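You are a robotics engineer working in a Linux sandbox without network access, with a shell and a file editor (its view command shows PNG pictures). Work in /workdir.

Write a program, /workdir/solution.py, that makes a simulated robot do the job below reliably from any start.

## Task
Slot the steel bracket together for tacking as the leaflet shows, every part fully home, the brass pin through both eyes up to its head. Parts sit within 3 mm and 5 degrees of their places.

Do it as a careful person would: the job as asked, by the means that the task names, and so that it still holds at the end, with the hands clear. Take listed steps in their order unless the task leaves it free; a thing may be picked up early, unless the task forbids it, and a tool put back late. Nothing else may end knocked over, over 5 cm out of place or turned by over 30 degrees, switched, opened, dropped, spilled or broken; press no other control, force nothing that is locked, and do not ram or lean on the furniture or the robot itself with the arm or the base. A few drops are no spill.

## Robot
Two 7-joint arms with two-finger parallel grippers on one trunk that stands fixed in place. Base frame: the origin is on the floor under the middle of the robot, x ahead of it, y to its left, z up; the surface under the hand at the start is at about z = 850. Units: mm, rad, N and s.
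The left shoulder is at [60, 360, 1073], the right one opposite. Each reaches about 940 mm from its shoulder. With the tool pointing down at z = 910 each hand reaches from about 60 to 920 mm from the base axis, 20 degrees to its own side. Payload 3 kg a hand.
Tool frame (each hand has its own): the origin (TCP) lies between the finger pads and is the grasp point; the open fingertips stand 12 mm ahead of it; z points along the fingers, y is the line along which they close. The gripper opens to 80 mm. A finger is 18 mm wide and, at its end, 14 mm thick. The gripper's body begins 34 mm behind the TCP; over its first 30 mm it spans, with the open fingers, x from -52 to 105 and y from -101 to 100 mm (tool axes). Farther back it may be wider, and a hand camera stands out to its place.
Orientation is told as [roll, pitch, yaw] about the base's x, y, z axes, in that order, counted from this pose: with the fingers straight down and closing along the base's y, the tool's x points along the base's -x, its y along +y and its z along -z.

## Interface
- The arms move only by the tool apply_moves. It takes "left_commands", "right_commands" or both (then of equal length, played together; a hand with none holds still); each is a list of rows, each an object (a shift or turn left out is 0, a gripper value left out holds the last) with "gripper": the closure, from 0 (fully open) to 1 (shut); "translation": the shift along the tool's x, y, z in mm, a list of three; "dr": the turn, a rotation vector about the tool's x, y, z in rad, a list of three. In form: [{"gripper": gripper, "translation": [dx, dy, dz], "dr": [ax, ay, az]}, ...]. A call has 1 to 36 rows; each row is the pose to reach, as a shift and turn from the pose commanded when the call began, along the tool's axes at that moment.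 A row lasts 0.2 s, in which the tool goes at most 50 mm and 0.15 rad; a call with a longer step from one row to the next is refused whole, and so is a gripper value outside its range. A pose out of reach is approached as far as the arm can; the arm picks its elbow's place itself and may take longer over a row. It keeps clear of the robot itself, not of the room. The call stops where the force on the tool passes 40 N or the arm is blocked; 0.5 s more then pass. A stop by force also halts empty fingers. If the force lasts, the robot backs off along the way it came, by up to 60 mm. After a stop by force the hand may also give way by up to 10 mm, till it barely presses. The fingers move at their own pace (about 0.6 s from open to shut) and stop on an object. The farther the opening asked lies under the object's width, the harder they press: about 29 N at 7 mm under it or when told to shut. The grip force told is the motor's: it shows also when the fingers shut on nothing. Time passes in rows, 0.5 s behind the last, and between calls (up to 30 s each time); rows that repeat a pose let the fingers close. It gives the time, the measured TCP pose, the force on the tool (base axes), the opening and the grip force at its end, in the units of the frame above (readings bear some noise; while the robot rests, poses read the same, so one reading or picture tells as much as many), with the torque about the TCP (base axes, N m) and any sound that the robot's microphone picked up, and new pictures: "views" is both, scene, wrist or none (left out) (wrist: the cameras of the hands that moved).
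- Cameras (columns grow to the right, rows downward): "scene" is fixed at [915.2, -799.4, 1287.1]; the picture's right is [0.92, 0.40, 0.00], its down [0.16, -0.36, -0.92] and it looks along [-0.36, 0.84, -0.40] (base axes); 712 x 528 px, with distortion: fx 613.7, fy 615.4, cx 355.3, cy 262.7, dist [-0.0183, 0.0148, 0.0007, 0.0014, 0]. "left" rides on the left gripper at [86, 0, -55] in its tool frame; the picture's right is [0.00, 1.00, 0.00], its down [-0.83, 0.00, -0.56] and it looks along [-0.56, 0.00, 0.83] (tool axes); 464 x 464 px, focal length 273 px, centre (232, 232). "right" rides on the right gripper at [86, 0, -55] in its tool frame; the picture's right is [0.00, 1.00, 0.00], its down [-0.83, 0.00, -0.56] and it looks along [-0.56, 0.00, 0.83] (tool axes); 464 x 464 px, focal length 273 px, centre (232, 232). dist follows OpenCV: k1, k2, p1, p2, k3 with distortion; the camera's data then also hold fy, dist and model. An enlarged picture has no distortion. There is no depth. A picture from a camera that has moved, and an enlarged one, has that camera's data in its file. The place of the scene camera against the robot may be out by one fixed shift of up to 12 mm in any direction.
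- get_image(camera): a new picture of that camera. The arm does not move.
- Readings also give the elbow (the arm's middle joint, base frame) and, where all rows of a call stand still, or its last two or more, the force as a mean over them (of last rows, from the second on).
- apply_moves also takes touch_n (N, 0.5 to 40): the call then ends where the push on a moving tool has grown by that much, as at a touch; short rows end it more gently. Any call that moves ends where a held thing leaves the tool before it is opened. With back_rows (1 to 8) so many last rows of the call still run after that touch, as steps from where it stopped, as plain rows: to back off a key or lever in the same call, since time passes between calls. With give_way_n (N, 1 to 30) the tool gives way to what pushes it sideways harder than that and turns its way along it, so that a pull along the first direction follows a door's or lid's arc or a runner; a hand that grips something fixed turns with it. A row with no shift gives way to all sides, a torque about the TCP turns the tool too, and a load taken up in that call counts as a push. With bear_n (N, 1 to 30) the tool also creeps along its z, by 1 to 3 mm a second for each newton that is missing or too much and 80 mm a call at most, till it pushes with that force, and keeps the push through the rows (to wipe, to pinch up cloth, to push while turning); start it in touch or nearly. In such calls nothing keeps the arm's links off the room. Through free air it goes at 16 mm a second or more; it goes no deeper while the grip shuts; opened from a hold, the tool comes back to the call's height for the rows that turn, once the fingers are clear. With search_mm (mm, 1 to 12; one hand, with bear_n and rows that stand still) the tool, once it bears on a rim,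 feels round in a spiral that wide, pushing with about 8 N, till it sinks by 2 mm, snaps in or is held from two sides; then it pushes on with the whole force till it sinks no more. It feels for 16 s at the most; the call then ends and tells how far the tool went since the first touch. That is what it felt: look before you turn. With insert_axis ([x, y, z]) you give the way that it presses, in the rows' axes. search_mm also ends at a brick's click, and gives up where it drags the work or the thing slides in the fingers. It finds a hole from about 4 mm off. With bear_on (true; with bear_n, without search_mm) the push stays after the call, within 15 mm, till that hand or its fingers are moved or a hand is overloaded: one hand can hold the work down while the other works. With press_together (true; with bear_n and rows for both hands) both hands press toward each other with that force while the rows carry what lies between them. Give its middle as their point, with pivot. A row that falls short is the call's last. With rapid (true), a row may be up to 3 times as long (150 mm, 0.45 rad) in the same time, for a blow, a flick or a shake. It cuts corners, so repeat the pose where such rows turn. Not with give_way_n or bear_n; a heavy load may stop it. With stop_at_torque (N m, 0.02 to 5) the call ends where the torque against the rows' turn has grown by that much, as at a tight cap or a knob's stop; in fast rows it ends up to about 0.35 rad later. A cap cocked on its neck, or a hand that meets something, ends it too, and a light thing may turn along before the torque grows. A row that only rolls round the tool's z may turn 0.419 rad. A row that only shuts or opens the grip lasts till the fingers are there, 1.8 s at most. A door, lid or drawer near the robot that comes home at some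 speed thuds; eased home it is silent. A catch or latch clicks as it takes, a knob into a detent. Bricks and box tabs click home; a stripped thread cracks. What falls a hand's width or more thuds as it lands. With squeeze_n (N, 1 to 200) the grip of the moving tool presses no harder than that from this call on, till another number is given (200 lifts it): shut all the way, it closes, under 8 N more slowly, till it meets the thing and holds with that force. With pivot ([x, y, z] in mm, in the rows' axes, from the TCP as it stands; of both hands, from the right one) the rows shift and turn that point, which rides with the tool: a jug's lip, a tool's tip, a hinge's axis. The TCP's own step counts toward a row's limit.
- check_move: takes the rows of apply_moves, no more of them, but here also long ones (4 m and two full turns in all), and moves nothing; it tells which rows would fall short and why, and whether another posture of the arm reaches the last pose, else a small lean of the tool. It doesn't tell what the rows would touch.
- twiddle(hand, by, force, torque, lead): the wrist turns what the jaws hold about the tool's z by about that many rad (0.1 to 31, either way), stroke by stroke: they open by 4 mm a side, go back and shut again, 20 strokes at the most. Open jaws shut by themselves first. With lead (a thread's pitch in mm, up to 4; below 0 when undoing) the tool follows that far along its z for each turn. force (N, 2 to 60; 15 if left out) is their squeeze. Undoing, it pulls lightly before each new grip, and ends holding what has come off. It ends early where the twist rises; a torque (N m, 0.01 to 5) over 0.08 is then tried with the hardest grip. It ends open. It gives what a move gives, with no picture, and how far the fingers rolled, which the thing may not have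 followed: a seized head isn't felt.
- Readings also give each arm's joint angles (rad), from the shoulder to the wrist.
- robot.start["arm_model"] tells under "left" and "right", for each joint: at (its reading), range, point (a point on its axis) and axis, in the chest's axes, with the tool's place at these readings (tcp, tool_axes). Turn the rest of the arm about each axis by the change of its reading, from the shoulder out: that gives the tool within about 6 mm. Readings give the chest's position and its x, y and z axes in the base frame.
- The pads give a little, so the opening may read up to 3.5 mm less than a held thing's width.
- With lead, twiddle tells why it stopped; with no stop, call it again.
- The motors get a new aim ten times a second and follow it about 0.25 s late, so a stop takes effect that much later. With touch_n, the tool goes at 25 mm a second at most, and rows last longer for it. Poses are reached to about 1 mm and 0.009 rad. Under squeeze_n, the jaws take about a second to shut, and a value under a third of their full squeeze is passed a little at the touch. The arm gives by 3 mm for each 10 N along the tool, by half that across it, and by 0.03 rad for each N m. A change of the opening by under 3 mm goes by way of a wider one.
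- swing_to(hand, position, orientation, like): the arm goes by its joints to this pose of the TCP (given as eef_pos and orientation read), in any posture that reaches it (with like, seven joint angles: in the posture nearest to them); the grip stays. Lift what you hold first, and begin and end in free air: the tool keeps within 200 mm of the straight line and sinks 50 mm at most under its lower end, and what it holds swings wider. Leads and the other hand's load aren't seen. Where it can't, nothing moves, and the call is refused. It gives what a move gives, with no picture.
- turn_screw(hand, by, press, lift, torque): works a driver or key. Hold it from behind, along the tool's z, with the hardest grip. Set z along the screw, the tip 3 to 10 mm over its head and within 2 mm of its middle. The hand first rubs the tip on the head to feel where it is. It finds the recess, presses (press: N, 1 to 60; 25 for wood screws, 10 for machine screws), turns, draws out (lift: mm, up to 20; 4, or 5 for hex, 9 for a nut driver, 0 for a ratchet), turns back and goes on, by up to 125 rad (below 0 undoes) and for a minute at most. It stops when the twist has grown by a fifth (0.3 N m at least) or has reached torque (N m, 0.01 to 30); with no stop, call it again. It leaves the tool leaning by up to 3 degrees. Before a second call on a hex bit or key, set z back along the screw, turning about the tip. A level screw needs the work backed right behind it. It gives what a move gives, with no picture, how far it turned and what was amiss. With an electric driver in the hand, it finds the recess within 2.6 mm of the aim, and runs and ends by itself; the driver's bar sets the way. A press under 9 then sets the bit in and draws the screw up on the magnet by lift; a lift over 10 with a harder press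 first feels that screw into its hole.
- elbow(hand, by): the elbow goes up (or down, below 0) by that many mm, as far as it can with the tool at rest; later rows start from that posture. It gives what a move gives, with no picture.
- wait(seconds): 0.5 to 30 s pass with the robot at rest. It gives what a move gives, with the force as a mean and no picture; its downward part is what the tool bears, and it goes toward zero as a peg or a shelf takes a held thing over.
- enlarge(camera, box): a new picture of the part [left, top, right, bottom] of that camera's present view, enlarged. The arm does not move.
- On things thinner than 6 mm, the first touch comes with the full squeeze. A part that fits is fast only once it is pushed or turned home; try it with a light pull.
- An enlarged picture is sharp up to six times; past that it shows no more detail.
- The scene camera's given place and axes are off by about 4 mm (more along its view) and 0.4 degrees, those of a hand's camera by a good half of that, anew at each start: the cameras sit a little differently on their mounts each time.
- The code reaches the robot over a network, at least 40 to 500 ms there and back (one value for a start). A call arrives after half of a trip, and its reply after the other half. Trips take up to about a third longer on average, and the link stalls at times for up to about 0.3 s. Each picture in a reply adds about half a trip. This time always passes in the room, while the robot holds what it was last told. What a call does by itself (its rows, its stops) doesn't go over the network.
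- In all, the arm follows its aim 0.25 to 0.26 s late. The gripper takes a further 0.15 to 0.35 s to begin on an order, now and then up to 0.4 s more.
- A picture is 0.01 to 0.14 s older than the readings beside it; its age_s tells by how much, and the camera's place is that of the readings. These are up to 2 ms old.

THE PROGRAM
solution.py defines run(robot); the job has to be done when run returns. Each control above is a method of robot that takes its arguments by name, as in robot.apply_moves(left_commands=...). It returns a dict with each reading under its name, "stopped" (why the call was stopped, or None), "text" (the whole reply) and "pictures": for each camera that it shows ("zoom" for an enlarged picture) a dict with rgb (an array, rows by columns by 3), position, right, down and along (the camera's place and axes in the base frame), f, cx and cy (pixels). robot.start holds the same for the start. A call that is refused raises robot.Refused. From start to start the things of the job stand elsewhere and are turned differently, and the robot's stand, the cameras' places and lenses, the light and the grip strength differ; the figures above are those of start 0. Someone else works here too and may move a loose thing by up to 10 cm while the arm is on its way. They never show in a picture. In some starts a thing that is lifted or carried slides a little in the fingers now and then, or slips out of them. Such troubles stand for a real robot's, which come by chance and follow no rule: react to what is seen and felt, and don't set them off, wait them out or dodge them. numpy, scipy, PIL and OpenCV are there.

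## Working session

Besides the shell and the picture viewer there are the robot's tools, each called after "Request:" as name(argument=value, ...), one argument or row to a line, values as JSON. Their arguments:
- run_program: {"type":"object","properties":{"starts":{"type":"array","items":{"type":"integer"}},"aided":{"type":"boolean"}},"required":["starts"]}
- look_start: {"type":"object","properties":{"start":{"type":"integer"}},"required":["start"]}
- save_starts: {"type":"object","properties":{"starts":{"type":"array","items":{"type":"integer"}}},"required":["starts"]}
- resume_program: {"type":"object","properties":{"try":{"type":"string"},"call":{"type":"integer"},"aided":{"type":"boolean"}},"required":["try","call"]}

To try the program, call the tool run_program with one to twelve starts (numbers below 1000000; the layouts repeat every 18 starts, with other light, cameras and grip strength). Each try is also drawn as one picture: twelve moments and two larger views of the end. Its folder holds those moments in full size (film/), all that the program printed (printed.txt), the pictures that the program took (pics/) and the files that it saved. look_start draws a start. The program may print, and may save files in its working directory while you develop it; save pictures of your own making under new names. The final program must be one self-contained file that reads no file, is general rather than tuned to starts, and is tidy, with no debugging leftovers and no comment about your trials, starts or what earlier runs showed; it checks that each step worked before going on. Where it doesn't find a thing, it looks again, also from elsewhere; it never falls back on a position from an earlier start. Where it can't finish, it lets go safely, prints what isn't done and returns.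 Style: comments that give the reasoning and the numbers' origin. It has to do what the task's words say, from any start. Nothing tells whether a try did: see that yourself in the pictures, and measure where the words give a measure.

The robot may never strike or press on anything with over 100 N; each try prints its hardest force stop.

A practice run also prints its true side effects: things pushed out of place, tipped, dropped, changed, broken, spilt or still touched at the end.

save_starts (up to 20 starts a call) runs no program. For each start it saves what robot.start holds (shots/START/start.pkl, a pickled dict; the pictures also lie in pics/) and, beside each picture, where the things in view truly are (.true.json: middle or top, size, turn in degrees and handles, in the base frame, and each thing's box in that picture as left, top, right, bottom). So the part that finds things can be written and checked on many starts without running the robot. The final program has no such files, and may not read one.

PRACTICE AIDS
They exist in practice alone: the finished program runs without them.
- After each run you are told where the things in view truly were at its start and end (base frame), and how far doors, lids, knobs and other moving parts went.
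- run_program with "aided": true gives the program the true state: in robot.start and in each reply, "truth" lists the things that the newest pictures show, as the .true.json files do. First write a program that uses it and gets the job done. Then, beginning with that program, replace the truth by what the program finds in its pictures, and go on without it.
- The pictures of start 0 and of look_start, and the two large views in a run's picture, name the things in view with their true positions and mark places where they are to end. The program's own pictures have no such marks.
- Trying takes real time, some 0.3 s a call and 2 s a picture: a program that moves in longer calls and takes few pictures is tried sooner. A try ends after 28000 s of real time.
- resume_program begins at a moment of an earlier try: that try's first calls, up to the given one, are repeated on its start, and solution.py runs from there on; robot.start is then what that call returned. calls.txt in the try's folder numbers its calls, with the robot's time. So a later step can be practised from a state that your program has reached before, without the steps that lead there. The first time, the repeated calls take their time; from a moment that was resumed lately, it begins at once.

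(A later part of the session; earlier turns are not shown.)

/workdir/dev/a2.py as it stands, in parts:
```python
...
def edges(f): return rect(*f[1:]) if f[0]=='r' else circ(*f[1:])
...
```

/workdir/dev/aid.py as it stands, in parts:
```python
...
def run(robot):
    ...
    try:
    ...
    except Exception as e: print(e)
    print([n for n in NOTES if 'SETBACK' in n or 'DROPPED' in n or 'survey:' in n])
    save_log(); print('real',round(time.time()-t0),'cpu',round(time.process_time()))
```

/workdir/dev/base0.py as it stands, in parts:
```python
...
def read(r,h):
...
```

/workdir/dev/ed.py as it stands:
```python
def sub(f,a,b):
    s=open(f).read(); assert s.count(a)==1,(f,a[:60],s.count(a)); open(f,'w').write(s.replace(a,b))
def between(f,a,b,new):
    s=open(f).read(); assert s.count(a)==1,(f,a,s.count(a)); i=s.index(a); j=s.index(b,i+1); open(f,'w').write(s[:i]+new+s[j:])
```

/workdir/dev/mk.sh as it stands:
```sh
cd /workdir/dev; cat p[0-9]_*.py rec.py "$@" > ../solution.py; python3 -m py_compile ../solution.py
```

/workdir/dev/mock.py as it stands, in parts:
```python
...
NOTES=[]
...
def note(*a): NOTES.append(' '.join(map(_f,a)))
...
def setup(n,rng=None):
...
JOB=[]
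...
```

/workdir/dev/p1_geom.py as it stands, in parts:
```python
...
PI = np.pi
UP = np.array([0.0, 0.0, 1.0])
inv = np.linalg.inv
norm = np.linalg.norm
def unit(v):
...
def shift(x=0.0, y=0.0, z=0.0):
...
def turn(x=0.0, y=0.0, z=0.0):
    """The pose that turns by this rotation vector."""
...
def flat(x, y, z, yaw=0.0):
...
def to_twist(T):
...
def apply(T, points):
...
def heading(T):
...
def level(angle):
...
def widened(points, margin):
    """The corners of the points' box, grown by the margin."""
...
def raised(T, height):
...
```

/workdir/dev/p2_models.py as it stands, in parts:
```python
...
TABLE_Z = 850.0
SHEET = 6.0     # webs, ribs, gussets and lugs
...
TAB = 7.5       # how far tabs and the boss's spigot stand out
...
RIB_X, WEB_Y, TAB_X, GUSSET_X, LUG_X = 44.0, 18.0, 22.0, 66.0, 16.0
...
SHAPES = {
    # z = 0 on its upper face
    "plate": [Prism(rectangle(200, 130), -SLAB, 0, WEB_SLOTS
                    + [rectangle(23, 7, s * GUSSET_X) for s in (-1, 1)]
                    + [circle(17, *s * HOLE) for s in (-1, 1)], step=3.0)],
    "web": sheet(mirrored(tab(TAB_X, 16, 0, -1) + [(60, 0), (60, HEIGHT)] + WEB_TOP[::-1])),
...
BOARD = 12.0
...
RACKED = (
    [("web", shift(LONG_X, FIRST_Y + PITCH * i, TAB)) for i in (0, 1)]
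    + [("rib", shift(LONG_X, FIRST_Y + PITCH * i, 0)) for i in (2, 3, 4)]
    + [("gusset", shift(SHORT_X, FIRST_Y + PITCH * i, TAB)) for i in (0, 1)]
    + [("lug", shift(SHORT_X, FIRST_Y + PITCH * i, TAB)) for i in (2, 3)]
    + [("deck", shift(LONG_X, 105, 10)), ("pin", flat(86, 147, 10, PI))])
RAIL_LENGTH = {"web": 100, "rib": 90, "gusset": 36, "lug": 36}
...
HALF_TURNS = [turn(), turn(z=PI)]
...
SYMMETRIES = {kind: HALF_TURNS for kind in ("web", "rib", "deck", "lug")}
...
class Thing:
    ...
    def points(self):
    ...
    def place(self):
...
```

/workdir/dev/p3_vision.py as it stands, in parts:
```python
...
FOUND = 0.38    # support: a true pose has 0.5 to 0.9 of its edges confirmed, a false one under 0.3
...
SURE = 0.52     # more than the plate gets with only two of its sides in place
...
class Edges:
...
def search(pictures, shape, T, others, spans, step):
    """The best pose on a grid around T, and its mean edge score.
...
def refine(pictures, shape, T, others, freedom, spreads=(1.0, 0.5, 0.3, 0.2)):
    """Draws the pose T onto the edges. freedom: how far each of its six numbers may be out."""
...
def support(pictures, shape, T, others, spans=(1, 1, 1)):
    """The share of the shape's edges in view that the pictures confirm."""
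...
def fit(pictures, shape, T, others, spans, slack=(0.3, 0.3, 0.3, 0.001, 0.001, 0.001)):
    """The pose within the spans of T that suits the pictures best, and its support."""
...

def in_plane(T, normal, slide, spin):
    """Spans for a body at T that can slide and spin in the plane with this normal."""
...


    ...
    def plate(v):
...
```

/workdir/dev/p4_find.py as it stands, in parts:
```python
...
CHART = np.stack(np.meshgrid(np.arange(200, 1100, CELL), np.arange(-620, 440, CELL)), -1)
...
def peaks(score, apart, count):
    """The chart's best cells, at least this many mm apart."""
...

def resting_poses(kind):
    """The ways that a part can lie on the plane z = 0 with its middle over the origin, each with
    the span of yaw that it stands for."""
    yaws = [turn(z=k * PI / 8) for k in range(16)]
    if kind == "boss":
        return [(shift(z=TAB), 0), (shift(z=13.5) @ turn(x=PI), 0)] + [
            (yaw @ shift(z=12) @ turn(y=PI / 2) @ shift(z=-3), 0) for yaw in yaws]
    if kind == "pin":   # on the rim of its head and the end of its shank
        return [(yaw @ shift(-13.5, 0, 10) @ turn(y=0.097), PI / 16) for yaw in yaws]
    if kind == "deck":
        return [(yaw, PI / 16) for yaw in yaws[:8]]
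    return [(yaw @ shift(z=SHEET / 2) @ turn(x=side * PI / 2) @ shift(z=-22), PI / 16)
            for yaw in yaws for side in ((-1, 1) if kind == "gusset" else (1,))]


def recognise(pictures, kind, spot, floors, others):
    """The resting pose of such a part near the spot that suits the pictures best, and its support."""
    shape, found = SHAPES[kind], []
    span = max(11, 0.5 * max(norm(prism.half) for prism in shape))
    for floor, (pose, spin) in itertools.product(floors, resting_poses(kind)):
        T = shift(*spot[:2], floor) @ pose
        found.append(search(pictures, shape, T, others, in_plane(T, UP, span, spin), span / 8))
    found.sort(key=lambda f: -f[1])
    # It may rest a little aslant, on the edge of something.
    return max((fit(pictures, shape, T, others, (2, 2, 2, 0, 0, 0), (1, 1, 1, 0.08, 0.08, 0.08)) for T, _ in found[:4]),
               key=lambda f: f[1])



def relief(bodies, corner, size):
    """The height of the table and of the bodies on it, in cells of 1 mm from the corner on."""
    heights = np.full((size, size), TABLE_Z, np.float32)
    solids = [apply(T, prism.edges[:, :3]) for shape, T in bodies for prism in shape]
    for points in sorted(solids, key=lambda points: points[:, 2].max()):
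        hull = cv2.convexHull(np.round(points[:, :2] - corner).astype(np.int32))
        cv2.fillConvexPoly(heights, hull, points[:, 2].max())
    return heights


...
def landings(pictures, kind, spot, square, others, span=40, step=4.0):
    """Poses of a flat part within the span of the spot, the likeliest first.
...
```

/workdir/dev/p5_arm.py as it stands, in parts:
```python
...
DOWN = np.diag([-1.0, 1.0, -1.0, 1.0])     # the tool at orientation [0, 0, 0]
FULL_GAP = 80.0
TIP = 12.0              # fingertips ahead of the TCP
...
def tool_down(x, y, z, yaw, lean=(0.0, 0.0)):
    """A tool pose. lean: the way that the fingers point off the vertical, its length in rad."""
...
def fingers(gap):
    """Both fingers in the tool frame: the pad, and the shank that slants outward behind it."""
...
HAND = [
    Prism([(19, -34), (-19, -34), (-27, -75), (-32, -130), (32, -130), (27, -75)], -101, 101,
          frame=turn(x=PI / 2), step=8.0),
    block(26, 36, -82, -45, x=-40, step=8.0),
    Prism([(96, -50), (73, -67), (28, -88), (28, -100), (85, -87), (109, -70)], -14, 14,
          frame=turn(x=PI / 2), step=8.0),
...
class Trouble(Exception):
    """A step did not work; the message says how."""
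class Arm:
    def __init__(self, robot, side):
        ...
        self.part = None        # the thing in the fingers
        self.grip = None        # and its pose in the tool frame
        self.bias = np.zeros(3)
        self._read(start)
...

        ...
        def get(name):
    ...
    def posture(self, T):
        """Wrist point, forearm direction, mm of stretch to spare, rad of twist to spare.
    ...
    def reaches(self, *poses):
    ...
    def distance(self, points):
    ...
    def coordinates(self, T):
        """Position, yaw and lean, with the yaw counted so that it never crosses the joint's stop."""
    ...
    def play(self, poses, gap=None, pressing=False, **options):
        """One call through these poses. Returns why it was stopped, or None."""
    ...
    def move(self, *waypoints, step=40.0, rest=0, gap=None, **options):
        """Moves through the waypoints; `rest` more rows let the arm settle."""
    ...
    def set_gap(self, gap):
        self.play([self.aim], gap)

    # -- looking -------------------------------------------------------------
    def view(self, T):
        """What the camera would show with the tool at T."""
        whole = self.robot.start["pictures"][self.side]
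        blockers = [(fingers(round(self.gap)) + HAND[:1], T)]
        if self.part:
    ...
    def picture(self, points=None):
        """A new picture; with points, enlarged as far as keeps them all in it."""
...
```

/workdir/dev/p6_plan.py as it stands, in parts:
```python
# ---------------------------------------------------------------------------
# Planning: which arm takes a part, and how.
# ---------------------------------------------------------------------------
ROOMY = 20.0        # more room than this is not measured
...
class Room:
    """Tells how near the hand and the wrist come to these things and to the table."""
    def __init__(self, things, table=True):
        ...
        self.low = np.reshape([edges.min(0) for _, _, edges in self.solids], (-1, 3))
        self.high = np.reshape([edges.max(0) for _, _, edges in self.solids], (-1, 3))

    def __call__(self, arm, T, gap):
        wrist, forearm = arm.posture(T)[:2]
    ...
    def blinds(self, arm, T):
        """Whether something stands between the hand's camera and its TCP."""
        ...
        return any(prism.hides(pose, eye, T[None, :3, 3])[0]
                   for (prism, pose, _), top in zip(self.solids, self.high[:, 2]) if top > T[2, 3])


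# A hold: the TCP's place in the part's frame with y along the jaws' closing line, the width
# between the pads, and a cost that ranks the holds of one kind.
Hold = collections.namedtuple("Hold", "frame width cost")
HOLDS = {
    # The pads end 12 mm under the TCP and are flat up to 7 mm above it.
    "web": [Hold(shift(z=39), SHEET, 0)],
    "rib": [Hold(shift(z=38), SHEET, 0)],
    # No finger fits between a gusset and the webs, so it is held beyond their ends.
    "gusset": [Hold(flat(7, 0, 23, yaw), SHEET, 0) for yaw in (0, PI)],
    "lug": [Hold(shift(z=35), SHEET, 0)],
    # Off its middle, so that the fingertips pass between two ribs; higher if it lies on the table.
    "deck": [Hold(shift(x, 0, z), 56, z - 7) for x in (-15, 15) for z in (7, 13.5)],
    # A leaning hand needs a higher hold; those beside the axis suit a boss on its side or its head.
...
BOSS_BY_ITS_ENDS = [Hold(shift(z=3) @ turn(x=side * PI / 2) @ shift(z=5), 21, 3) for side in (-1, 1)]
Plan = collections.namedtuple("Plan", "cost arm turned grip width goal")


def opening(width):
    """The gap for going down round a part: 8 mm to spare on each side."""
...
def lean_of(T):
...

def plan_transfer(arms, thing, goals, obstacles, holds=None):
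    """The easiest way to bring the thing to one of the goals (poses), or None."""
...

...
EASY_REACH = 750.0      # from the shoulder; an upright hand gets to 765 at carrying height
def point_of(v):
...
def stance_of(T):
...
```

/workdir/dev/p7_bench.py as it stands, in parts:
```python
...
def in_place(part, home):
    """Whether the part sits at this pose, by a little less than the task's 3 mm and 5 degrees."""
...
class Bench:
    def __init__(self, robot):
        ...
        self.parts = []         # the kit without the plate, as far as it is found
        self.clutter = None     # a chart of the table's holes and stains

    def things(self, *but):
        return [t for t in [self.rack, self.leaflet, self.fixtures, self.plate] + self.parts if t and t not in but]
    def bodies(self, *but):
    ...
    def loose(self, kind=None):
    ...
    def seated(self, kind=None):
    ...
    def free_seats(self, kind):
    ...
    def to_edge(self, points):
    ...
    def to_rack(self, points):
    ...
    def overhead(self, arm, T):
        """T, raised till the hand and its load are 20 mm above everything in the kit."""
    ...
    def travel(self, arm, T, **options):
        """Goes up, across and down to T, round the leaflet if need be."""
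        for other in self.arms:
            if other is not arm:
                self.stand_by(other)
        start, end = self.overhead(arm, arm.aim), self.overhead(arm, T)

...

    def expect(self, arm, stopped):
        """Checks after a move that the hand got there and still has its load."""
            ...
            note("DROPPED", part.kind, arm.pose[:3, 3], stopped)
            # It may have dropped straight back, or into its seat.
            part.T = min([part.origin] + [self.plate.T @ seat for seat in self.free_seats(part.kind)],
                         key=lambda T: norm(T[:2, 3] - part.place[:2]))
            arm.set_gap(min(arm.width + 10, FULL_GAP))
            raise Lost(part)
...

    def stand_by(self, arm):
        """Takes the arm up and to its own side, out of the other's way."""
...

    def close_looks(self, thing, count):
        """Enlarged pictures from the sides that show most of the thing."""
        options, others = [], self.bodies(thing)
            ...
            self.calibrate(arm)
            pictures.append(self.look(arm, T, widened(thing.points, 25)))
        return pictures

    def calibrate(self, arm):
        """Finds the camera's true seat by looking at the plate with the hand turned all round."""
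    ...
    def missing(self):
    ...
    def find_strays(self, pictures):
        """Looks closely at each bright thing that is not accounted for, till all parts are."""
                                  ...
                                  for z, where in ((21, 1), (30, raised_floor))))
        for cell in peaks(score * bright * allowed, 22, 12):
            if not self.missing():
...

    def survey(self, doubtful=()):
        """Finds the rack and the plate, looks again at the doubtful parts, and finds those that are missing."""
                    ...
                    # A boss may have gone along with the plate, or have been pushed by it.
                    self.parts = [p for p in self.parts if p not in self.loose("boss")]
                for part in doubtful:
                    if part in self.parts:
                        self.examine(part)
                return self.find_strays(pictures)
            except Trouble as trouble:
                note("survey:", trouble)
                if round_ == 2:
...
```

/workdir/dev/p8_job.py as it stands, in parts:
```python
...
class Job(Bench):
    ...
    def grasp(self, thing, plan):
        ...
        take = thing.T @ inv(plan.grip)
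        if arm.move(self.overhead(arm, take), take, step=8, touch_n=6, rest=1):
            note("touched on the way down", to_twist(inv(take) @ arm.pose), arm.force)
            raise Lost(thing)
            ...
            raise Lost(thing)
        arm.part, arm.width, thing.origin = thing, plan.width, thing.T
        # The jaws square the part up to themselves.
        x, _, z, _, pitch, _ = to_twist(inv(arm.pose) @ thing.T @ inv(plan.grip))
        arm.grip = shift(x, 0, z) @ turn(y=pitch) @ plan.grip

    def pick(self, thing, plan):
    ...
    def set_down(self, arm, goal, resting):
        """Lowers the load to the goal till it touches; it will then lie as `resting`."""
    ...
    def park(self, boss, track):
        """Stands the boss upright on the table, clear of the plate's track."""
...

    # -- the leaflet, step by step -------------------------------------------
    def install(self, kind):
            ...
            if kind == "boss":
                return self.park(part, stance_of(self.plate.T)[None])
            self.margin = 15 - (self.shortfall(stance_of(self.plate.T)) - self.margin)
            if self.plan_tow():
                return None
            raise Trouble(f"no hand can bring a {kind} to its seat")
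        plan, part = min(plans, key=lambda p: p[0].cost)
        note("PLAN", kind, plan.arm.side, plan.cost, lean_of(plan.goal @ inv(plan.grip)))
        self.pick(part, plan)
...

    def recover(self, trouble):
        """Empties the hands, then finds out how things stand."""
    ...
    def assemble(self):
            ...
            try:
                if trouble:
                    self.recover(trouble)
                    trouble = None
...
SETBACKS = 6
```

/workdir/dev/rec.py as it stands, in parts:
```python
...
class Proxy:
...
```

```bash
cd /workdir/dev; python3 - <<'E'
from ed import *
f='p6_plan.py'
sub(f,'''        self.high = np.reshape([edges.max(0) for _, _, edges in self.solids], (-1, 3))
''','''        self.high = np.reshape([edges.max(0) for _, _, edges in self.solids], (-1, 3))
        self.known = {}
''')
sub(f,'''                   for (prism, pose, _), top in zip(self.solids, self.high[:, 2]) if top > T[2, 3])
''','''                   for (prism, pose, _), top in zip(self.solids, self.high[:, 2]) if top > T[2, 3])

    def strain(self, arm, T, gap):
        """The cost of going straight down to this tool pose; infinite if it cannot be done."""
        key = (arm.side, gap, (np.round(T, 2) + 0.0).tobytes())
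        if key not in self.known:
            stretch, twist = np.min([arm.posture(raised(T, h))[2:] for h in (0, 80)], axis=0)
            spare = self(arm, T, gap) if min(stretch, twist) >= 0 else 0
            if spare > 1:
                spare = min(spare, *(self(arm, raised(T, h), gap) for h in (15, 35, 60)))
            self.known[key] = np.inf if spare <= 1 else (
                12 * max(0, 1 / spare - 1 / 7) + 0.1 * max(0, 20 - stretch) + 6 * max(0, 0.3 - twist)
                + 20 * self.blinds(arm, T))
        return self.known[key]
''')
between(f,'''def plan_transfer(arms''','''# ---------------------------------------------------------------------------
# The plate is often''','''def takes(thing, holds):
    """The ways to hold the thing, the best first: cost, its pose, the tool's pose in its frame, width."""
    found = []
    for hold, symmetry in itertools.product(holds, SYMMETRIES[thing.kind]):
        turned = thing.T @ symmetry
        for pitch in np.radians(np.arange(-hold.swing, hold.swing + 1, 5)):
            tool = hold.frame @ turn(y=pitch) @ DOWN
            T = turned @ tool
            if lean_of(T) < STEEPEST and abs(T[2, 1]) < 0.13:     # the jaws stay level
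                found.append((hold.cost + 15 * lean_of(T), turned, tool, hold.width))
    return sorted(found, key=lambda take: take[0])


def plan_transfer(arms, thing, goals, obstacles, holds=None):
    """The easiest way to bring the thing to one of the goals (poses), or None."""
    room, best = Room(obstacles), Plan(np.inf, *[None] * 5)
    for base, turned, tool, width in takes(thing, holds or HOLDS[thing.kind]):
        if base >= best.cost:
            break
        for arm in arms:
            take = turned @ tool
            cost = base + 0.5 * (not arm.calibrated) + room.strain(arm, take, opening(width))
            for goal in goals if cost < best.cost else []:
                put = goal @ tool
                if lean_of(put) < STEEPEST:
                    total = cost + 5 * lean_of(put) + 0.5 * abs(arm.coordinates(put)[3] - arm.coordinates(take)[3])
                    if total < best.cost:
                        total += room.strain(arm, put, width + 10)
                    if total < best.cost:
                        best = Plan(total, arm, turned, inv(tool), width, goal)
    return best if best.arm else None


def meeting(giver, giving, taking, spot, yaw):
    """The part's pose at which two tools (given in its frame) form a V over the spot, each on its own side."""
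    across, down = unit(giving[:3, 2] - taking[:3, 2]), unit(giving[:3, 2] + taking[:3, 2])
    onward = level(yaw - np.sign(giver.shoulder[1]) * PI / 2)
    R = np.eye(4)
    R[:3, :3] = np.c_[onward, -UP, np.cross(onward, -UP)] @ np.c_[across, down, np.cross(across, down)].T
    return shift(*spot) @ R @ shift(*-giving[:3, 3])


def plan_handover(arms, thing, goals, obstacles, spot):
    """How one hand takes a fallen sheet and passes it to the other over the spot, which brings it
    upright to one of the goals: a Plan for each hand, or None."""
    room = Room(obstacles)
    firsts = [Plan(base + room.strain(arm, turned @ tool, opening(width)), arm, turned, inv(tool), width, None)
              for base, turned, tool, width in takes(thing, FALLEN_HOLDS[thing.kind])[:60:] for arm in arms]
    seconds = takes(Thing(thing.kind, np.eye(4)), TOP_HOLDS[thing.kind])
    for first in sorted((plan for plan in firsts if plan.cost < np.inf), key=lambda plan: plan.cost)[:8]:
        giver, giving = first.arm, inv(first.grip)
        taker = next(arm for arm in arms if arm is not giver)
        for (cost, turned, tool, width), yaw in itertools.product(seconds, (0, 0.5, -0.5)):
            taking = turned @ tool
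            # Each hand leans by half the angle between them.
            if not np.cos(2 * STEEPEST) < giving[:3, 2] @ taking[:3, 2] < 0.7:
                continue
            T = meeting(giver, giving, taking, spot, yaw)
            poses = [[T @ pose @ shift(z=-back) for back in (0, 25, 90)] for pose in (giving, taking)]
            if not (giver.reaches(*poses[0]) and taker.reaches(*poses[1])):
                continue
            other = Room([Solid(fingers(opening(first.width)) + fingers(first.width) + HAND, poses[0][0])])
            if (all(other(taker, pose, opening(width)) > APART for pose in poses[1])
                    and min(room(giver, poses[0][0], first.width), room(taker, poses[1][0], width)) >= ROOMY):
                strain, goal = min(((room.strain(taker, goal @ tool, width + 10), goal) for goal in goals),
                                   key=lambda option: option[0])
                if strain < np.inf:
                    return first._replace(goal=T), Plan(cost + strain, taker, T @ turned, inv(tool), width, goal)
    return None


''')
sub(f,'''# A hold: the TCP's place in the part's frame with y along the jaws' closing line, the width
# between the pads, and a cost that ranks the holds of one kind.
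Hold = collections.namedtuple("Hold", "frame width cost")
''','''# A hold: the TCP's place in the part's frame with y along the jaws' closing line, the width
# between the pads, a cost that ranks the holds of one kind, and by how many degrees the hand
# may swing about the closing line.
Hold = collections.namedtuple("Hold", "frame width cost swing", defaults=[175])
''')
sub(f,'''Plan = collections.namedtuple("Plan", "cost arm turned grip width goal")
''','''

def by_edges(x, z, closing, width):
    """Holds on two edges of a lying sheet, closing along its z (0) or x (PI / 2). At a depth of
    10.5 the fingertips stay 1.5 mm above what it lies on."""
    return [Hold(shift(x, 0, z) @ turn(x=face * PI / 2) @ turn(z=closing + flip) @ shift(z=depth), width, depth, 0)
            for face in (-1, 1) for flip in (0, PI) for depth in (4, 10.5)]


def by_faces(*points):
    return [Hold(flat(x, 0, z, yaw), SHEET, 2 * k) for k, (x, z) in enumerate(points) for yaw in (0, PI)]


# A sheet that has fallen is taken as it lies or stands, and passed on to be held along its top.
FALLEN_HOLDS = {
    "web": by_edges(0, 25, 0, 50) + by_edges(TAB_X, 25, 0, 65) + by_edges(-TAB_X, 25, 0, 65)
    + by_faces((46, 36), (30, 10)),
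    "rib": by_edges(0, 25, 0, 50) + by_edges(6, 25, 0, 50) + by_edges(-6, 25, 0, 50) + by_faces((36, 12), (0, 12)),
    "gusset": by_edges(1, 9, PI / 2, 40) + by_faces((4, 16), (-6, 4), (-8, 28)),
    "lug": by_edges(0, 11, PI / 2, 40) + by_faces((0, 30), (0, 6)),
}
TOP_HOLDS = {"web": by_faces((20, 40), (32, 40), (44, 40)), "rib": by_faces((14, 40), (22, 36), (32, 24)),
             "gusset": by_faces((-2, 28), (-8, 35)), "lug": by_faces((0, 35), (0, 39))}
Plan = collections.namedtuple("Plan", "cost arm turned grip width goal")
Solid = collections.namedtuple("Solid", "shape T")
STEEPEST = 0.9      # at a greater lean the hand's back would be on the table
APART = 3.0
''')
E
cat > g3.py <<'E'
from mock import *
job=setup(4); job.parts=[p for p in job.parts if p.kind in('deck','pin')]
spot=apply(job.rack.T,[0,-120,170])
def slots(kind): return [job.rack.T@shift(*slot[:2,3],TAB*(kind!='rib'))@h for k,slot in RACKED[:5] for h in HALF_TURNS]
for kind in RAIL_LENGTH:
  for name,R in [('flat',turn(x=PI/2)),('flat2',turn(z=1)@turn(x=-PI/2)),('side',turn(y=-PI/2)),('slant',turn(y=2.36 if kind=='gusset' else 2.11)),('over',turn(y=PI))]:
    t=Thing(kind,job.rack.T@shift(0,-250,0)@R); t.T[2,3]+=TABLE_Z-t.points[:,2].min(); job.plate.T=flat(700,-500,858)
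    t0=time.time(); d=plan_transfer(job.arms,t,slots(kind),job.things(),FALLEN_HOLDS[kind]); h=plan_handover(job.arms,t,slots(kind),job.things(),spot)
    s=''
    if h:
        a,b=h; Tg,Tt=a.goal@inv(a.grip),b.turned@inv(b.grip)
        s='%s w%d at %s taker %s pitch %.2f leans %.2f room %.1f'%(a.arm.side,a.width,inv(a.grip)[:3,3].round(),(inv(a.goal)@Tt)[:3,3].round(),lean_of(inv(b.grip)),lean_of(Tg),Room([Solid(fingers(a.width)+HAND,Tg)])(b.arm,Tt,22))
    print(kind,name,'direct',d and round(d.cost),'|',s,'%.1fs'%(time.time()-t0))
E
python3 g3.py
```

```text
web flat direct None | right w50 at [-0. 10. 25.] taker [44.  0. 40.] pitch 0.26 leans 0.79 room 6.3 2.4s
web flat2 direct None | right w50 at [-0. 10. 25.] taker [44.  0. 40.] pitch 0.26 leans 0.79 room 6.3 2.4s
web side direct 16 | right w6 at [46.  0. 36.] taker [20.  0. 40.] pitch 0.00 leans 0.79 room 5.0 2.4s
web slant direct None | right w6 at [46.  0. 36.] taker [20.  0. 40.] pitch 0.35 leans 0.87 room 3.4 6.3s
web over direct None |  3.4s
rib flat direct None | right w50 at [-0. 10. 25.] taker [22.  0. 36.] pitch 0.79 leans 0.79 room 4.5 4.7s
rib flat2 direct None | right w50 at [-0. 10. 25.] taker [22.  0. 36.] pitch 0.79 leans 0.79 room 4.5 4.1s
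rib side direct None | right w6 at [36.  0. 12.] taker [14.  0. 40.] pitch 0.00 leans 0.79 room 7.1 2.3s
rib slant direct None | right w6 at [36.  0. 12.] taker [14.  0. 40.] pitch 0.35 leans 0.87 room 10.1 1.5s
rib over direct None |  1.9s
gusset flat direct None | right w40 at [ 1. 10.  9.] taker [-8.  0. 35.] pitch 0.79 leans 0.79 room 5.6 1.9s
gusset flat2 direct None | right w40 at [  1. -10.   9.] taker [-8. -0. 35.] pitch 0.00 leans 0.79 room 5.4 0.6s
gusset side direct None |  8.4s
gusset slant direct None | right w6 at [-6.  0.  4.] taker [-8.  0. 35.] pitch 0.61 leans 0.87 room 3.6 1.5s
gusset over direct None |  2.0s
lug flat direct None | left w40 at [ 0. 10. 11.] taker [ 0.  0. 35.] pitch 0.00 leans 0.79 room 5.0 4.5s
lug flat2 direct None | right w40 at [ 0. 10. 11.] taker [ 0. -0. 35.] pitch 0.00 leans 0.79 room 5.0 4.0s
lug side direct 22 |  18.2s
lug slant direct None |  10.6s
lug over direct None |  0.9s
```

```bash
cd /workdir/dev; cat > x3.py <<'E'
def run(robot):
    job=Job(Proxy(robot)); JOB[:]=[job]
    R=flat(675,103,862,-PI/4); job.rack=Thing('rack',R); job.leaflet=Thing('leaflet',R@shift(190,195,-12)); job.fixtures=Thing('fixtures',R)
    job.plate=Thing('plate',flat(700,-500,858)); spot=apply(R,[0,-120,190])
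    def slots(kind): return [R@shift(*slot[:2,3],TAB*(kind!='rib'))@h for k,slot in RACKED[:5] for h in HALF_TURNS]
    for a in job.arms: job.stand_by(a)
    for kind,Rr in [('web',turn(x=PI/2)),('rib',turn(x=PI/2)),('gusset',turn(z=1)@turn(x=-PI/2)),('lug',turn(x=PI/2)),('gusset',turn(y=2.36)),('rib',turn(y=2.11))]:
        t=Thing(kind,R@shift(0,-250,0)@Rr); t.T[2,3]+=TABLE_Z-t.points[:,2].min()
        a,b=plan_handover(job.arms,t,slots(kind),job.things(),spot); Tg,Tt=a.goal@inv(a.grip),b.turned@inv(b.grip)
        s1=a.arm.move(Tg,gap=a.width,rest=2); s2=b.arm.move(Tt@shift(z=-90),gap=22,rest=2)
        poses=[Tt@shift(z=-z) for z in range(85,-16,-5)]
        rows=[{"translation":to_twist(inv(b.arm.aim)@T)[:3].tolist()} for T in poses]
        print(kind,a.arm.side,s1,s2,a.arm.reply['text'].count('short'),robot.check_move(**{b.arm.side+'_commands':rows})['text'][:200])
        s3=b.arm.move(Tt,step=8,touch_n=6,rest=2); print('  ',s3,to_twist(inv(Tt)@b.arm.pose).round(2),to_twist(inv(Tg)@a.arm.pose).round(2),[l[:150] for l in b.arm.reply['text'].split('\n') if 'short' in l])
        b.arm.set_gap(6); a.arm.set_gap(a.width+14); print('  ',a.arm.gap,b.arm.gap,a.arm.move(a.arm.aim@shift(z=-90),step=15))
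        robot.get_image(camera='scene')
        for x in (a.arm,b.arm): job.stand_by(x)
E
sh mk.sh x3.py
```

```text
(no output)
```

Request:
run_program(
  starts=[22],
  aided=true,
)

```text
start 22: the program ran to its end; ended at 199 s after 62 calls; force stops 0; side effects: none; picture: runs/021_start22/film.png
truly, at the start (base frame, mm): slotted foot plate middle [775.0, -192.0, 854.0], turned 59.0 degrees; long web middle [541.0, 32.0, 894.0], turned -45.0 degrees; toe gusset middle [630.0, -57.0, 888.0], turned -45.0 degrees; eye lug middle [693.0, 7.0, 888.0], turned -45.0 degrees; bolt boss middle [850.0, -4.0, 861.0], turned 153.0 degrees; long web middle [573.0, 64.0, 894.0], turned -45.0 degrees; toe gusset middle [662.0, -25.0, 888.0], turned -45.0 degrees; eye lug middle [725.0, 39.0, 888.0], turned -45.0 degrees; bolt boss middle [684.0, -114.0, 861.0], turned 102.0 degrees; cross rib middle [605.0, 95.0, 887.0], turned -45.0 degrees; cross rib middle [636.0, 127.0, 887.0], turned -45.0 degrees; cross rib middle [668.0, 159.0, 887.0], turned -45.0 degrees; slotted deck middle [718.0, 209.0, 876.0], turned -45.0 degrees; brass lining pin middle [830.0, 156.0, 872.0], turned 45.0 degrees; plate rack board middle [675.0, 103.0, 862.0], turned -45.0 degrees
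truly, at the end (base frame, mm): slotted foot plate middle [775.0, -192.0, 854.0], turned 59.0 degrees; long web middle [541.0, 32.0, 894.0], turned -45.0 degrees; toe gusset middle [630.0, -57.0, 888.0], turned -45.0 degrees; eye lug middle [693.0, 7.0, 888.0], turned -45.0 degrees; bolt boss middle [850.0, -4.0, 861.0], turned 153.0 degrees; long web middle [573.0, 64.0, 894.0], turned -45.0 degrees; toe gusset middle [662.0, -25.0, 888.0], turned -45.0 degrees; eye lug middle [725.0, 39.0, 888.0], turned -45.0 degrees; bolt boss middle [684.0, -114.0, 861.0], turned 102.0 degrees; cross rib middle [605.0, 95.0, 887.0], turned -45.0 degrees; cross rib middle [636.0, 127.0, 887.0], turned -45.0 degrees; cross rib middle [668.0, 159.0, 887.0], turned -45.0 degrees; slotted deck middle [718.0, 209.0, 876.0], turned -45.0 degrees; brass lining pin middle [830.0, 156.0, 872.0], turned 45.0 degrees
web right None None 0 every row is in reach
   None [-1.03  0.14 -0.89  0.   -0.   -0.  ] [ 0.71  0.54  0.16 -0.   -0.    0.  ] []
   63.8 5.7 None
rib right None None 0 every row is in reach
   None [ 0.73 -1.13 -0.47 -0.   -0.    0.  ] [ 0.43  0.37  1.3  -0.   -0.   -0.  ] []
   64.1 6.0 None
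gusset right None None 0 every row is in reach
   None [-1.26 -0.56  2.06  0.    0.    0.  ] [-1.34 -1.94  0.94  0.    0.   -0.  ] []
   54.0 6.0 None
lug left None None 0 every row is in reach
   None [ 0.56 -1.31  0.33  0.    0.    0.  ] [ 3.64  0.16  0.17 -0.01  0.   -0.  ] []
   54.0 5.8 None
gusset right None None 0 every row is in reach
   None [-0.21  0.24  1.29 -0.   -0.   -0.  ] [-0.6  -3.54 -0.35  0.   -0.    0.  ] []
   20.0 5.7 None
rib right None None 0 every row is in reach
   None [ 0.85  0.66 -0.23  0.   -0.    0.  ] [ 0.07  0.24 -0.82  0.   -0.01  0.  ] []
   20.2 5.4 None
```

```bash
cd /workdir/dev; python3 - <<'E'
from ed import *
f='p3_vision.py'
sub(f,'''def in_plane(T''','''def settle(pictures, shape, T, others):
    """The pose near T, free in all its six numbers, that suits the pictures best, and its support."""
    T = refine(pictures, shape, T, others, (4, 4, 4, 0.15, 0.15, 0.15), (2.5, 1.5, 1.0, 0.5, 0.3, 0.2))
    return T, support(pictures, shape, T, others)


def in_plane(T''')
f='p4_find.py'
s=open(f).read(); i=s.index('def resting_poses'); j=s.index('def relief'); s=s[:i]+s[j:].rstrip('\n')+'''


def resting_poses(kind):
    """The ways that a boss or the pin can lie on the plane z = 0 with its middle over the origin,
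    each with the span of yaw that it stands for."""
    yaws = [turn(z=k * PI / 8) for k in range(16)]
    if kind == "pin":   # on the rim of its head and the end of its shank
        return [(yaw @ shift(-13.5, 0, 10) @ turn(y=0.097), PI / 16) for yaw in yaws]
    return [(shift(z=TAB), 0), (shift(z=13.5) @ turn(x=PI), 0)] + [
        (yaw @ shift(z=12) @ turn(y=PI / 2) @ shift(z=-3), 0) for yaw in yaws]


def recognise(pictures, kind, spot, square, others):
    """The resting pose of such a part near the spot that suits the pictures best, and its support."""
    shape = SHAPES[kind]
    if kind not in ("boss", "pin"):
        guesses = []
        for T in landings(pictures, kind, spot, square, others):
            if all(norm(to_twist(inv(guess) @ T) * [1, 1, 1, 30, 30, 30]) > 7 for guess in guesses):
                guesses.append(T)
            if len(guesses) == 30:
                break
        return max((settle(pictures, shape, T, others) for T in guesses), key=lambda f: f[1])
    span, found = (11 if kind == "boss" else 22), []
    floors = np.unique(relief(others, spot[:2] - 12, 24).round())
    for floor, (pose, spin) in itertools.product(floors[:4], resting_poses(kind)):
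        T = shift(*spot[:2], floor) @ pose
        found.append(search(pictures, shape, T, others, in_plane(T, UP, span, spin), span / 8))
    found.sort(key=lambda f: -f[1])
    # It may rest a little aslant, on the edge of something.
    return max((fit(pictures, shape, T, others, (2, 2, 2, 0, 0, 0), (1, 1, 1, 0.08, 0.08, 0.08)) for T, _ in found[:4]),
               key=lambda f: f[1])


'''
open(f,'w').write(s)

f='p6_plan.py'
between(f,'''def plan_handover(''','''        giver, giving = first.arm''','''def plan_lifts(arms, thing, room):
    """The ways to get hold of a fallen part, the easiest first."""
    plans = [Plan(base + room.strain(arm, turned @ tool, opening(width)), arm, turned, inv(tool), width, None)
             for base, turned, tool, width in takes(thing, FALLEN_HOLDS[thing.kind])[:60] for arm in arms]
    return sorted((plan for plan in plans if plan.cost < np.inf), key=lambda plan: plan.cost)


def plan_handover(arms, thing, goals, obstacles, spot):
    """How one hand takes a fallen sheet and passes it to the other over the spot, which brings it
    upright to one of the goals: a Plan for each hand, or None."""
    room = Room(obstacles)
    seconds = takes(Thing(thing.kind, np.eye(4)), TOP_HOLDS[thing.kind])
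    for first in plan_lifts(arms, thing, room)[:12]:
''')
sub(f,'''    "lug": by_edges(0, 11, PI / 2, 40) + by_faces((0, 30), (0, 6)),
''','''    "lug": by_edges(0, 11, PI / 2, 40) + by_faces((0, 30), (0, 6)),
    "deck": HOLDS["deck"],
''')

f='p7_bench.py'
sub(f,'''            if other is not arm:
                self.stand_by(other)''','''            if other is not arm and not other.part:
                self.stand_by(other)''')
sub(f,'''            # It may have dropped straight back, or into its seat.
            part.T = min([part.origin] + [self.plate.T @ seat for seat in self.free_seats(part.kind)],
                         key=lambda T: norm(T[:2, 3] - part.place[:2]))
''','''            # It has fallen straight back, or into its seat, or else to the table under the hand.
            T = min([part.origin] + [self.plate.T @ seat for seat in self.free_seats(part.kind)],
                    key=lambda T: norm(T[:2, 3] - part.place[:2]))
            part.T = T if norm(T[:2, 3] - part.place[:2]) < 30 else raised(part.T, TABLE_Z - part.points[:, 2].min())
''')
sub(f,'''    def close_looks(self, thing, count):
        """Enlarged pictures from the sides that show most of the thing."""''','''    def close_looks(self, thing, count, margin=25):
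        """Enlarged pictures from the sides that show most of the thing."""''')
sub(f,'''widened(thing.points, 25)))
        return pictures''','''widened(thing.points, margin)))
        return pictures''')
between(f,'''        for cell in peaks(score * bright''','''    def survey(''','''        if self.last_seen:      # nothing falls, rolls or is moved much over 100 mm
            score *= np.exp(-np.min([np.abs(cells - place) for place in self.last_seen], axis=0) / 100)
        small = set(self.missing()) == {"boss"}
        for cell in peaks(score * bright * allowed, 22 if small else 35, 12):
            if not self.missing():
                break
            if any(p.shape[0].distance(p.T, np.r_[CHART[cell], p.middle[2]][None], 12)[0] < (12 if small else 0)
                   for p in self.loose()):
                continue
            dummy = Thing("boss", shift(*CHART[cell], relief(self.bodies(), CHART[cell] - 8, 16).max() + TAB))
            close = self.close_looks(dummy, *((2, 25) if small else (3, 70)))
            found = [(kind, *recognise(close, kind, dummy.place, heading(self.rack.T), self.bodies()))
                     for kind in set(self.missing())]
            kind, T, quality = max(found, key=lambda f: f[2])
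            note("stray", CHART[cell], len(close), kind, T[:3, 3], T[:3, 2], quality)
            if quality > (FOUND + 0.07 if kind == "boss" else SURE):
                self.parts.append(Thing(kind, T))
        if self.missing():
            raise Trouble(f"a {self.missing()[0]} is not to be seen")

    def examine(self, part):
        """Looks for the part near its pose from three sides, and notes whether it is in a seat or is missing."""
        pictures, others = self.close_looks(part, 3, 25 if part.kind == "boss" else 45), self.bodies(part)
        spans = (18, 2, 2, 0, 0, 0) if part.kind == "pin" and part.place[2] > TABLE_Z + 60 else (9, 9, 9, 0, 0, 0)
        T = search(pictures, part.shape, part.T, others, spans, 1.5)[0]
        T, quality = fit(pictures, part.shape, T, others, (2, 2, 2, 0.06, 0.06, 0.06), (1, 1, 1, 0.05, 0.05, 0.05))
        note("examined", part.kind, len(pictures), T[:3, 3], T[:3, 2], quality)
        if quality < SURE + 0.15:
            fallen = recognise(pictures, part.kind, part.middle, heading(self.rack.T), others)
            note("  or fallen", fallen[0][:3, 3], fallen[0][:3, 2], fallen[1])
            if fallen[1] > quality + 0.03:
                T, quality = fallen
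        part.seat = None
        if quality < (FOUND if part.kind in ("boss", "pin") else SURE):
            self.last_seen.append(point_of(part.middle))
            return self.parts.remove(part)
        part.T = T
        for seat in self.free_seats(part.kind):
            if in_place(part, self.plate.T @ seat):
                part.seat = seat

''')
sub(f,'''        self.clutter = None     # a chart of the table's holes and stains
''','''        self.clutter = None     # a chart of the table's holes and stains
        self.last_seen = []     # where the parts that are missing now were
''')
sub(f,'''                    self.parts = [p for p in self.parts if p not in self.loose("boss")]
''','''                    self.last_seen += [point_of(boss.place) for boss in self.loose("boss")]
                    self.parts = [p for p in self.parts if p not in self.loose("boss")]
''')
sub(f,'''                return self.find_strays(pictures)
''','''                self.find_strays(pictures)
                return self.last_seen.clear()
''')

f='p8_job.py'
sub(f,'''    # -- the leaflet, step by step''','''    # -- picking up what has fallen ------------------------------------------
    def empty_rails(self, part):
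        """Upright poses for a sheet between rails that are long enough, free and within reach."""
        slots = [self.rack.T @ shift(*slot[:2, 3], TAB * (part.kind != "rib")) @ half for kind, slot in RACKED
                 for half in HALF_TURNS if RAIL_LENGTH.get(kind, 0) > 0.8 * RAIL_LENGTH[part.kind]]
        return [T for T in slots if self.arms[0].distance(T[:3, 3]) < EASY_REACH - 20 and all(
            part.shape[0].distance(T, other.points, 10).min() > 8 for other in self.loose() if other is not part)]

    def hand_over(self, first, second):
        """Passes the load of the first plan's arm to that of the second."""
        giver, taker, part = first.arm, second.arm, first.arm.part
        symmetry = inv(first.goal) @ second.turned
        self.travel(giver, first.goal @ inv(giver.grip), rest=3)
        self.travel(taker, part.T @ symmetry @ inv(second.grip) @ shift(z=-90), gap=opening(SHEET), rest=3)
        self.expect(taker, taker.move(taker.aim @ shift(z=45), step=15, touch_n=6, rest=3))
        pictures = [arm.picture(widened(part.points, 15)) for arm in self.arms]
        hands = [(fingers(round(arm.gap)) + HAND, arm.pose) for arm in self.arms]
        T, quality = settle(pictures, *part.body, hands)
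        note("held out", to_twist(inv(part.T) @ T), quality)
        if quality > FOUND:
            part.T, giver.grip = T, inv(giver.pose) @ T
        turned = part.T @ symmetry
        self.expect(taker, taker.move(turned @ inv(second.grip), step=8, touch_n=6, rest=2))
        taker.set_gap(0)
        note("handed over", taker.gap, taker.force)
        if not SHEET - 4 < taker.gap < SHEET + 2.5:
            taker.set_gap(opening(SHEET))
            raise Trouble(f"the {part.kind} could not be passed to the other hand")
        giver.part, part.T = None, turned
        taker.hold(part, second)
        part.origin = second.goal
        giver.set_gap(min(giver.width + 12, FULL_GAP))
        self.expect(giver, giver.move(giver.aim @ shift(z=-90), step=15))

    def plan_drag(self, part):
        """A level way to draw a lying part by, so that it lies flat with room for the fingers, and
        its pose there; or None."""
        prism, room = part.shape[0], Room(self.things(part))
        normal = (part.T @ prism.frame)[:3, 2]
        laid = shift(*part.middle) @ turn(*np.cross(normal * np.sign(normal[2]), UP)) @ shift(*-part.middle) @ part.T
        corner = part.middle[:2] - 160
        heights = relief(self.bodies(part), corner, 320)

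        def under(points):
            u, v = np.round(points[..., :2] - corner).astype(int).T
            return heights[v, u].T
        face = part.middle + np.mgrid[-66:67:3, -66:67:3, 0:1].reshape(3, -1).T
        face = face[prism.distance(laid, face, 1) < 0]
        rim, outward = apply(part.T, prism.edges[:, :3]), prism.edges[:, 9:12] @ part.T[:3, :3].T
        for length, k in itertools.product((12, 20, 30, 45, 70), range(8)):
            way = length * level(heading(self.rack.T) + k * PI / 4)
            # No edge that goes ahead may run into anything, and its middle has to end up supported.
            ahead = rim[outward @ way > 0.5 * length]
            path = ahead + np.linspace(3 / length, 1, length // 2)[:, None, None] * way
            floor = under(face + way)
            borne = cv2.convexHull((face[floor > floor.max() - 1, :2] - part.middle[:2]).astype(np.float32))
            if ((under(path) > ahead[:, 2] + 2.5).any() or self.to_edge(point_of(part.middle + way)) < 40
                    or cv2.pointPolygonTest(borne, (0, 0), True) < 4):
                continue
            goal = shift(*way[:2], floor.max() + prism.half[2] - part.middle[2]) @ laid
            if plan_lifts(self.arms, Thing(part.kind, goal), room):
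                return way, goal
        return None

    def drag(self, part):
        """Draws a lying part off what it leans on or lies against, under the shut fingertips."""
        way, goal = self.plan_drag(part) or (None, None)
        if way is None:
            raise Trouble(f"no hand gets at a fallen {part.kind}")
        room, middle = Room(self.things(part)), part.middle
        ends = [middle + (TIP + 3) * UP, Thing(part.kind, goal).middle + (TIP + 3) * UP]
        options = []
        for arm, twist, lean in itertools.product(self.arms, np.arange(-4, 7) * PI / 8, (0, 0.25, 0.5)):
            bearing = arm.bearing(middle)
            poses = [tool_down(*end, bearing + np.sign(arm.mid_twist) * twist, lean * level(bearing)) for end in ends]
            options.append((sum(room.strain(arm, T, 0) for T in poses) + 15 * lean + 0.2 * abs(twist), arm, poses[0]))
        cost, arm, T = min(options, key=lambda option: option[0])
        note("DRAG", part.kind, arm.side, cost, way)
        if cost == np.inf:
            raise Trouble(f"no hand gets at a fallen {part.kind}")
        self.travel(arm, self.overhead(arm, T), gap=0)
        arm.move(raised(T, 15), raised(T, -4), step=5, touch_n=4)
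        # Pressing with three times a sheet's weight, the pads hold it better than the wood or the table does.
        options = dict(bear_n=12, insert_axis=(-T[2, :3]).tolist())
        arm.play([arm.aim] * 4, **options)
        start = arm.pose[:3, 3].copy()
        arm.move(shift(*way) @ arm.aim, step=2, rest=3, **options)
        note("dragged", arm.pose[:3, 3] - start, arm.force)
        part.T = goal
        self.expect(arm, arm.move(raised(arm.aim, 15), self.overhead(arm, raised(arm.aim, 30)), step=15))
        self.examine(part)

    def stand_up(self, part):
        """Brings a fallen sheet upright into empty rails, or at least a step nearer to that."""
        goals, obstacles = self.empty_rails(part), self.things(part)
        plan = plan_transfer(self.arms, part, goals, obstacles, FALLEN_HOLDS[part.kind])
        plans = [plan] if plan else goals and plan_handover(
            self.arms, part, goals, obstacles, apply(self.rack.T, [0, -120, 170]))
        if not plans:
            return self.drag(part)
        note("STAND UP", part.kind, [(p.arm.side, round(p.cost), p.width) for p in plans])
        self.calibrate(plans[-1].arm)
        self.pick(part, plans[0])
        if len(plans) > 1:
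            self.hand_over(*plans)
        self.set_down(plans[-1].arm, plans[-1].goal, plans[-1].goal)

    # -- the leaflet, step by step''')
sub(f,'''        arm.part, arm.width, thing.origin = thing, plan.width, thing.T
        # The jaws square the part up to themselves.
        x, _, z, _, pitch, _ = to_twist(inv(arm.pose) @ thing.T @ inv(plan.grip))
        arm.grip = shift(x, 0, z) @ turn(y=pitch) @ plan.grip
''','''        arm.hold(thing, plan)
        thing.origin = thing.T
''')
sub(f,'''                return self.park(part, stance_of(self.plate.T)[None])
            self.margin''','''                return self.park(part, stance_of(self.plate.T)[None])
            for part in self.loose(kind):
                if kind == "deck" and abs(part.place[2] - TABLE_Z - BOARD - 10) + 40 * (1 - part.T[2, 2]) > 2:
                    return self.drag(part)
                if kind != "deck" and (part.T[2, 2] < 0.97 or self.to_rack(point_of(part.place)) > 0):
                    return self.stand_up(part)
            self.margin''')
sub(f,'''                if trouble:
                    self.recover(trouble)''','''                if trouble or self.missing():
                    self.recover(trouble)''')
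f='p5_arm.py'
sub(f,'''        self.play([self.aim], gap)
''','''        self.play([self.aim], gap)

    def hold(self, part, plan):
        """Notes that the jaws have shut on the part as planned; they square it up to themselves."""
        x, _, z, _, pitch, _ = to_twist(inv(self.pose) @ part.T @ inv(plan.grip))
        self.part, self.width, self.grip = part, plan.width, shift(x, 0, z) @ turn(y=pitch) @ plan.grip
''')
sub(f,'''        self.grip = None        # and its pose in the tool frame
''','''        self.grip = None        # its pose in the tool frame
        self.width = None       # and its width between the pads
''')
E
cat > inj.py <<'E'
# ---- development only: injected drops
_pick=Job.pick; INJ=dict(n=0,rng=None,done=set()); SETBACKS=14
def pick(self,thing,plan):
    _pick(self,thing,plan); arm=plan.arm
    if INJ['rng'] is None: INJ['rng']=np.random.default_rng(int(abs(arm.robot.start['right_eef_pos'][0]*10+arm.robot.start['right_wrist_force'][0]*100))+SEED)
    rng=INJ['rng']
    if id(thing) in INJ['done'] or INJ['n']>=NDROP or plan.goal is None or rng.random()>PDROP.get(thing.kind,0) or (thing.kind,len(self.seated(thing.kind))) in INJ['done']: return
    INJ['done']|={id(thing),(thing.kind,len(self.seated(thing.kind)))}; INJ['n']+=1
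    if rng.random()<PCARRY:
        s=rng.uniform(.2,1); end=self.overhead(arm,plan.goal@inv(arm.grip)); a,b=arm.coordinates(arm.aim),arm.coordinates(end); c=a+s*(b-a); arm.move(tool_down(*c[:4],c[4:])); how='carry %.2f'%s
    else:
        d=rng.choice([-1,1])*rng.uniform(2,6); arm.move(arm.aim@shift(0,d,0)); how='rack %.1f'%d
    if arm.gap>arm.width-4: arm.set_gap(min(80,arm.width+6)); arm.set_gap(0)
    note('INJECT',thing.kind,how); self.expect(arm,None)
Job.pick=pick
_examine=Job.examine
def examine(self,part):
    _examine(self,part)
    ts=[t for t in LOG[-1]['truth'] or [] if part.kind in t['name']]; known=[apply(p.T,CENTRE[p.kind]) for p in self.parts if p is not part]
    ts=[t for t in ts if min(norm(k-t['centre']) for k in known)>5]; c=apply(part.T,CENTRE[part.kind])
    if ts: t=min(ts,key=lambda t:norm(c-t['centre'])); note('   TRUTH',part in self.parts,'err',c-t['centre'],'h%.0f t%d'%(t['centre'][2]-850,t['tilt']),'mine t%.0f'%np.degrees(np.arccos(np.clip(part.T[2,2],-1,1))))
Job.examine=examine
_survey=Job.survey
def survey(self,*a):
    if LOG and LOG[-1]['time'] and LOG[-1]['time']>TMAX: raise RuntimeError('time')
    return _survey(self,*a)
Job.survey=survey
_install=Job.install
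def install(self,kind):
    if LOG[-1]['time'] and LOG[-1]['time']>TMAX or kind==STOPAT: raise RuntimeError('stop')
    return _install(self,kind)
Job.install=install
E
cat > cfg.py <<'E'
SEED=0; NDROP=4; PDROP=dict(web=.5,rib=.5,gusset=.7); PCARRY=.25; TMAX=1500; STOPAT='boss'
E
sed -i "s/print(\[n for n in NOTES if 'SETBACK' in n or 'DROPPED' in n or 'survey:' in n\])/print([n[:70] for n in NOTES if ('SETBACK' in n and 'not where' not in n) or ('DROPPED' in n and 'None' not in n) or 'survey:' in n][:8], 'setbacks', sum('SETBACK' in n for n in NOTES))/" aid.py
cat > g3.py <<'E'
from mock import *
job=setup(4); JOB[:]=[job]; job.parts=job.parts[3:]; job.plate.T=flat(520,-200,858,.7); R=job.rack.T; job.examine=lambda p:None
for a in job.arms: a.calibrated=True
Job.hand_over=lambda s,a,b:None; Job.pick=lambda *a:None; Job.set_down=lambda *a:None; job.want=1
def lying(kind,x,y,h,tilt,side=1): 
    t=Thing(kind,R@shift(x,y,h-12)@turn(x=side*np.radians(tilt))@shift(z=-25 if kind in('web','rib') else -18)); return t
for name,t in [('web edge',lying('web',-45,-186,11,104)),('rib trough',lying('rib',-45,-72,26,63)),('rib rails',lying('rib',-45,-78,27,90)),('rib lean',lying('rib',-45,-36,34,69,-1)),('gus edge',lying('gusset',80,-184,10,108)),('web by board',lying('web',-45,-205,3,90))]:
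    job.parts.append(t); NOTES.clear(); t0=time.time()
    try: job.stand_up(t)
    except Trouble as e: print(e)
    print(name,[n for n in NOTES if n[:4] in('STAN','DRAG')],apply(inv(R),t.middle).round(),'%.1fs'%(time.time()-t0)); job.parts.remove(t)
E
python3 g3.py
```

```text
web edge ['DRAG web right 0.60 [-31.8 -31.8   0. ]'] [ -45. -231.   -9.] 1.3s
rib trough ['DRAG rib right 0.97 [-31.8 -31.8   0. ]'] [ -45. -117.   15.] 1.4s
rib rails ["STAND UP rib [('left', 10, 50), ('right', 11, 6.0)]"] [-45. -78.  15.] 6.5s
rib lean ['DRAG rib right 0.28 [-31.8 -31.8   0. ]'] [-45. -81.  15.] 2.5s
no hand gets at a fallen gusset
gus edge [] [  81. -184.   -2.] 0.2s
web by board ['DRAG web right 0.57 [-20.   0.   0.]'] [ -59. -219.   -9.] 1.7s
```

```bash
cd /workdir/dev; python3 - <<'E'
from ed import *
sub('p6_plan.py','for depth in (4, 10.5)]','for depth in (4, 10.5, 11.5)]')
sub('p8_job.py','''        if arm.move(self.overhead(arm, take), take, step=8, touch_n=6, rest=1):
''','''        stopped = arm.move(self.overhead(arm, take), take, step=8, touch_n=6, rest=1)
        if stopped and arm.pose[2, 3] > take[2, 3] + 2:
''')
sub('g3.py','flat(520,-200,858,.7)','flat(560,-330,858,.7)')
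E
python3 g3.py; sh mk.sh aid.py inj.py cfg.py
```

```text
web edge ['DRAG web right 0.60 [-31.8 -31.8   0. ]'] [ -45. -231.   -9.] 0.9s
rib trough ['DRAG rib right 0.97 [-8.5 -8.5  0. ]'] [-45. -84.  15.] 0.9s
rib rails ["STAND UP rib [('left', 10, 50), ('right', 11, 6.0)]"] [-45. -78.  15.] 4.7s
rib lean ['DRAG rib right 0.28 [-31.8 -31.8   0. ]'] [-45. -81.  15.] 1.9s
gus edge ["STAND UP gusset [('left', 21, 40), ('right', 2, 6.0)]"] [  81. -184.   -2.] 0.2s
web by board ['DRAG web right 0.57 [-20.   0.   0.]'] [ -59. -219.   -9.] 1.3s
```

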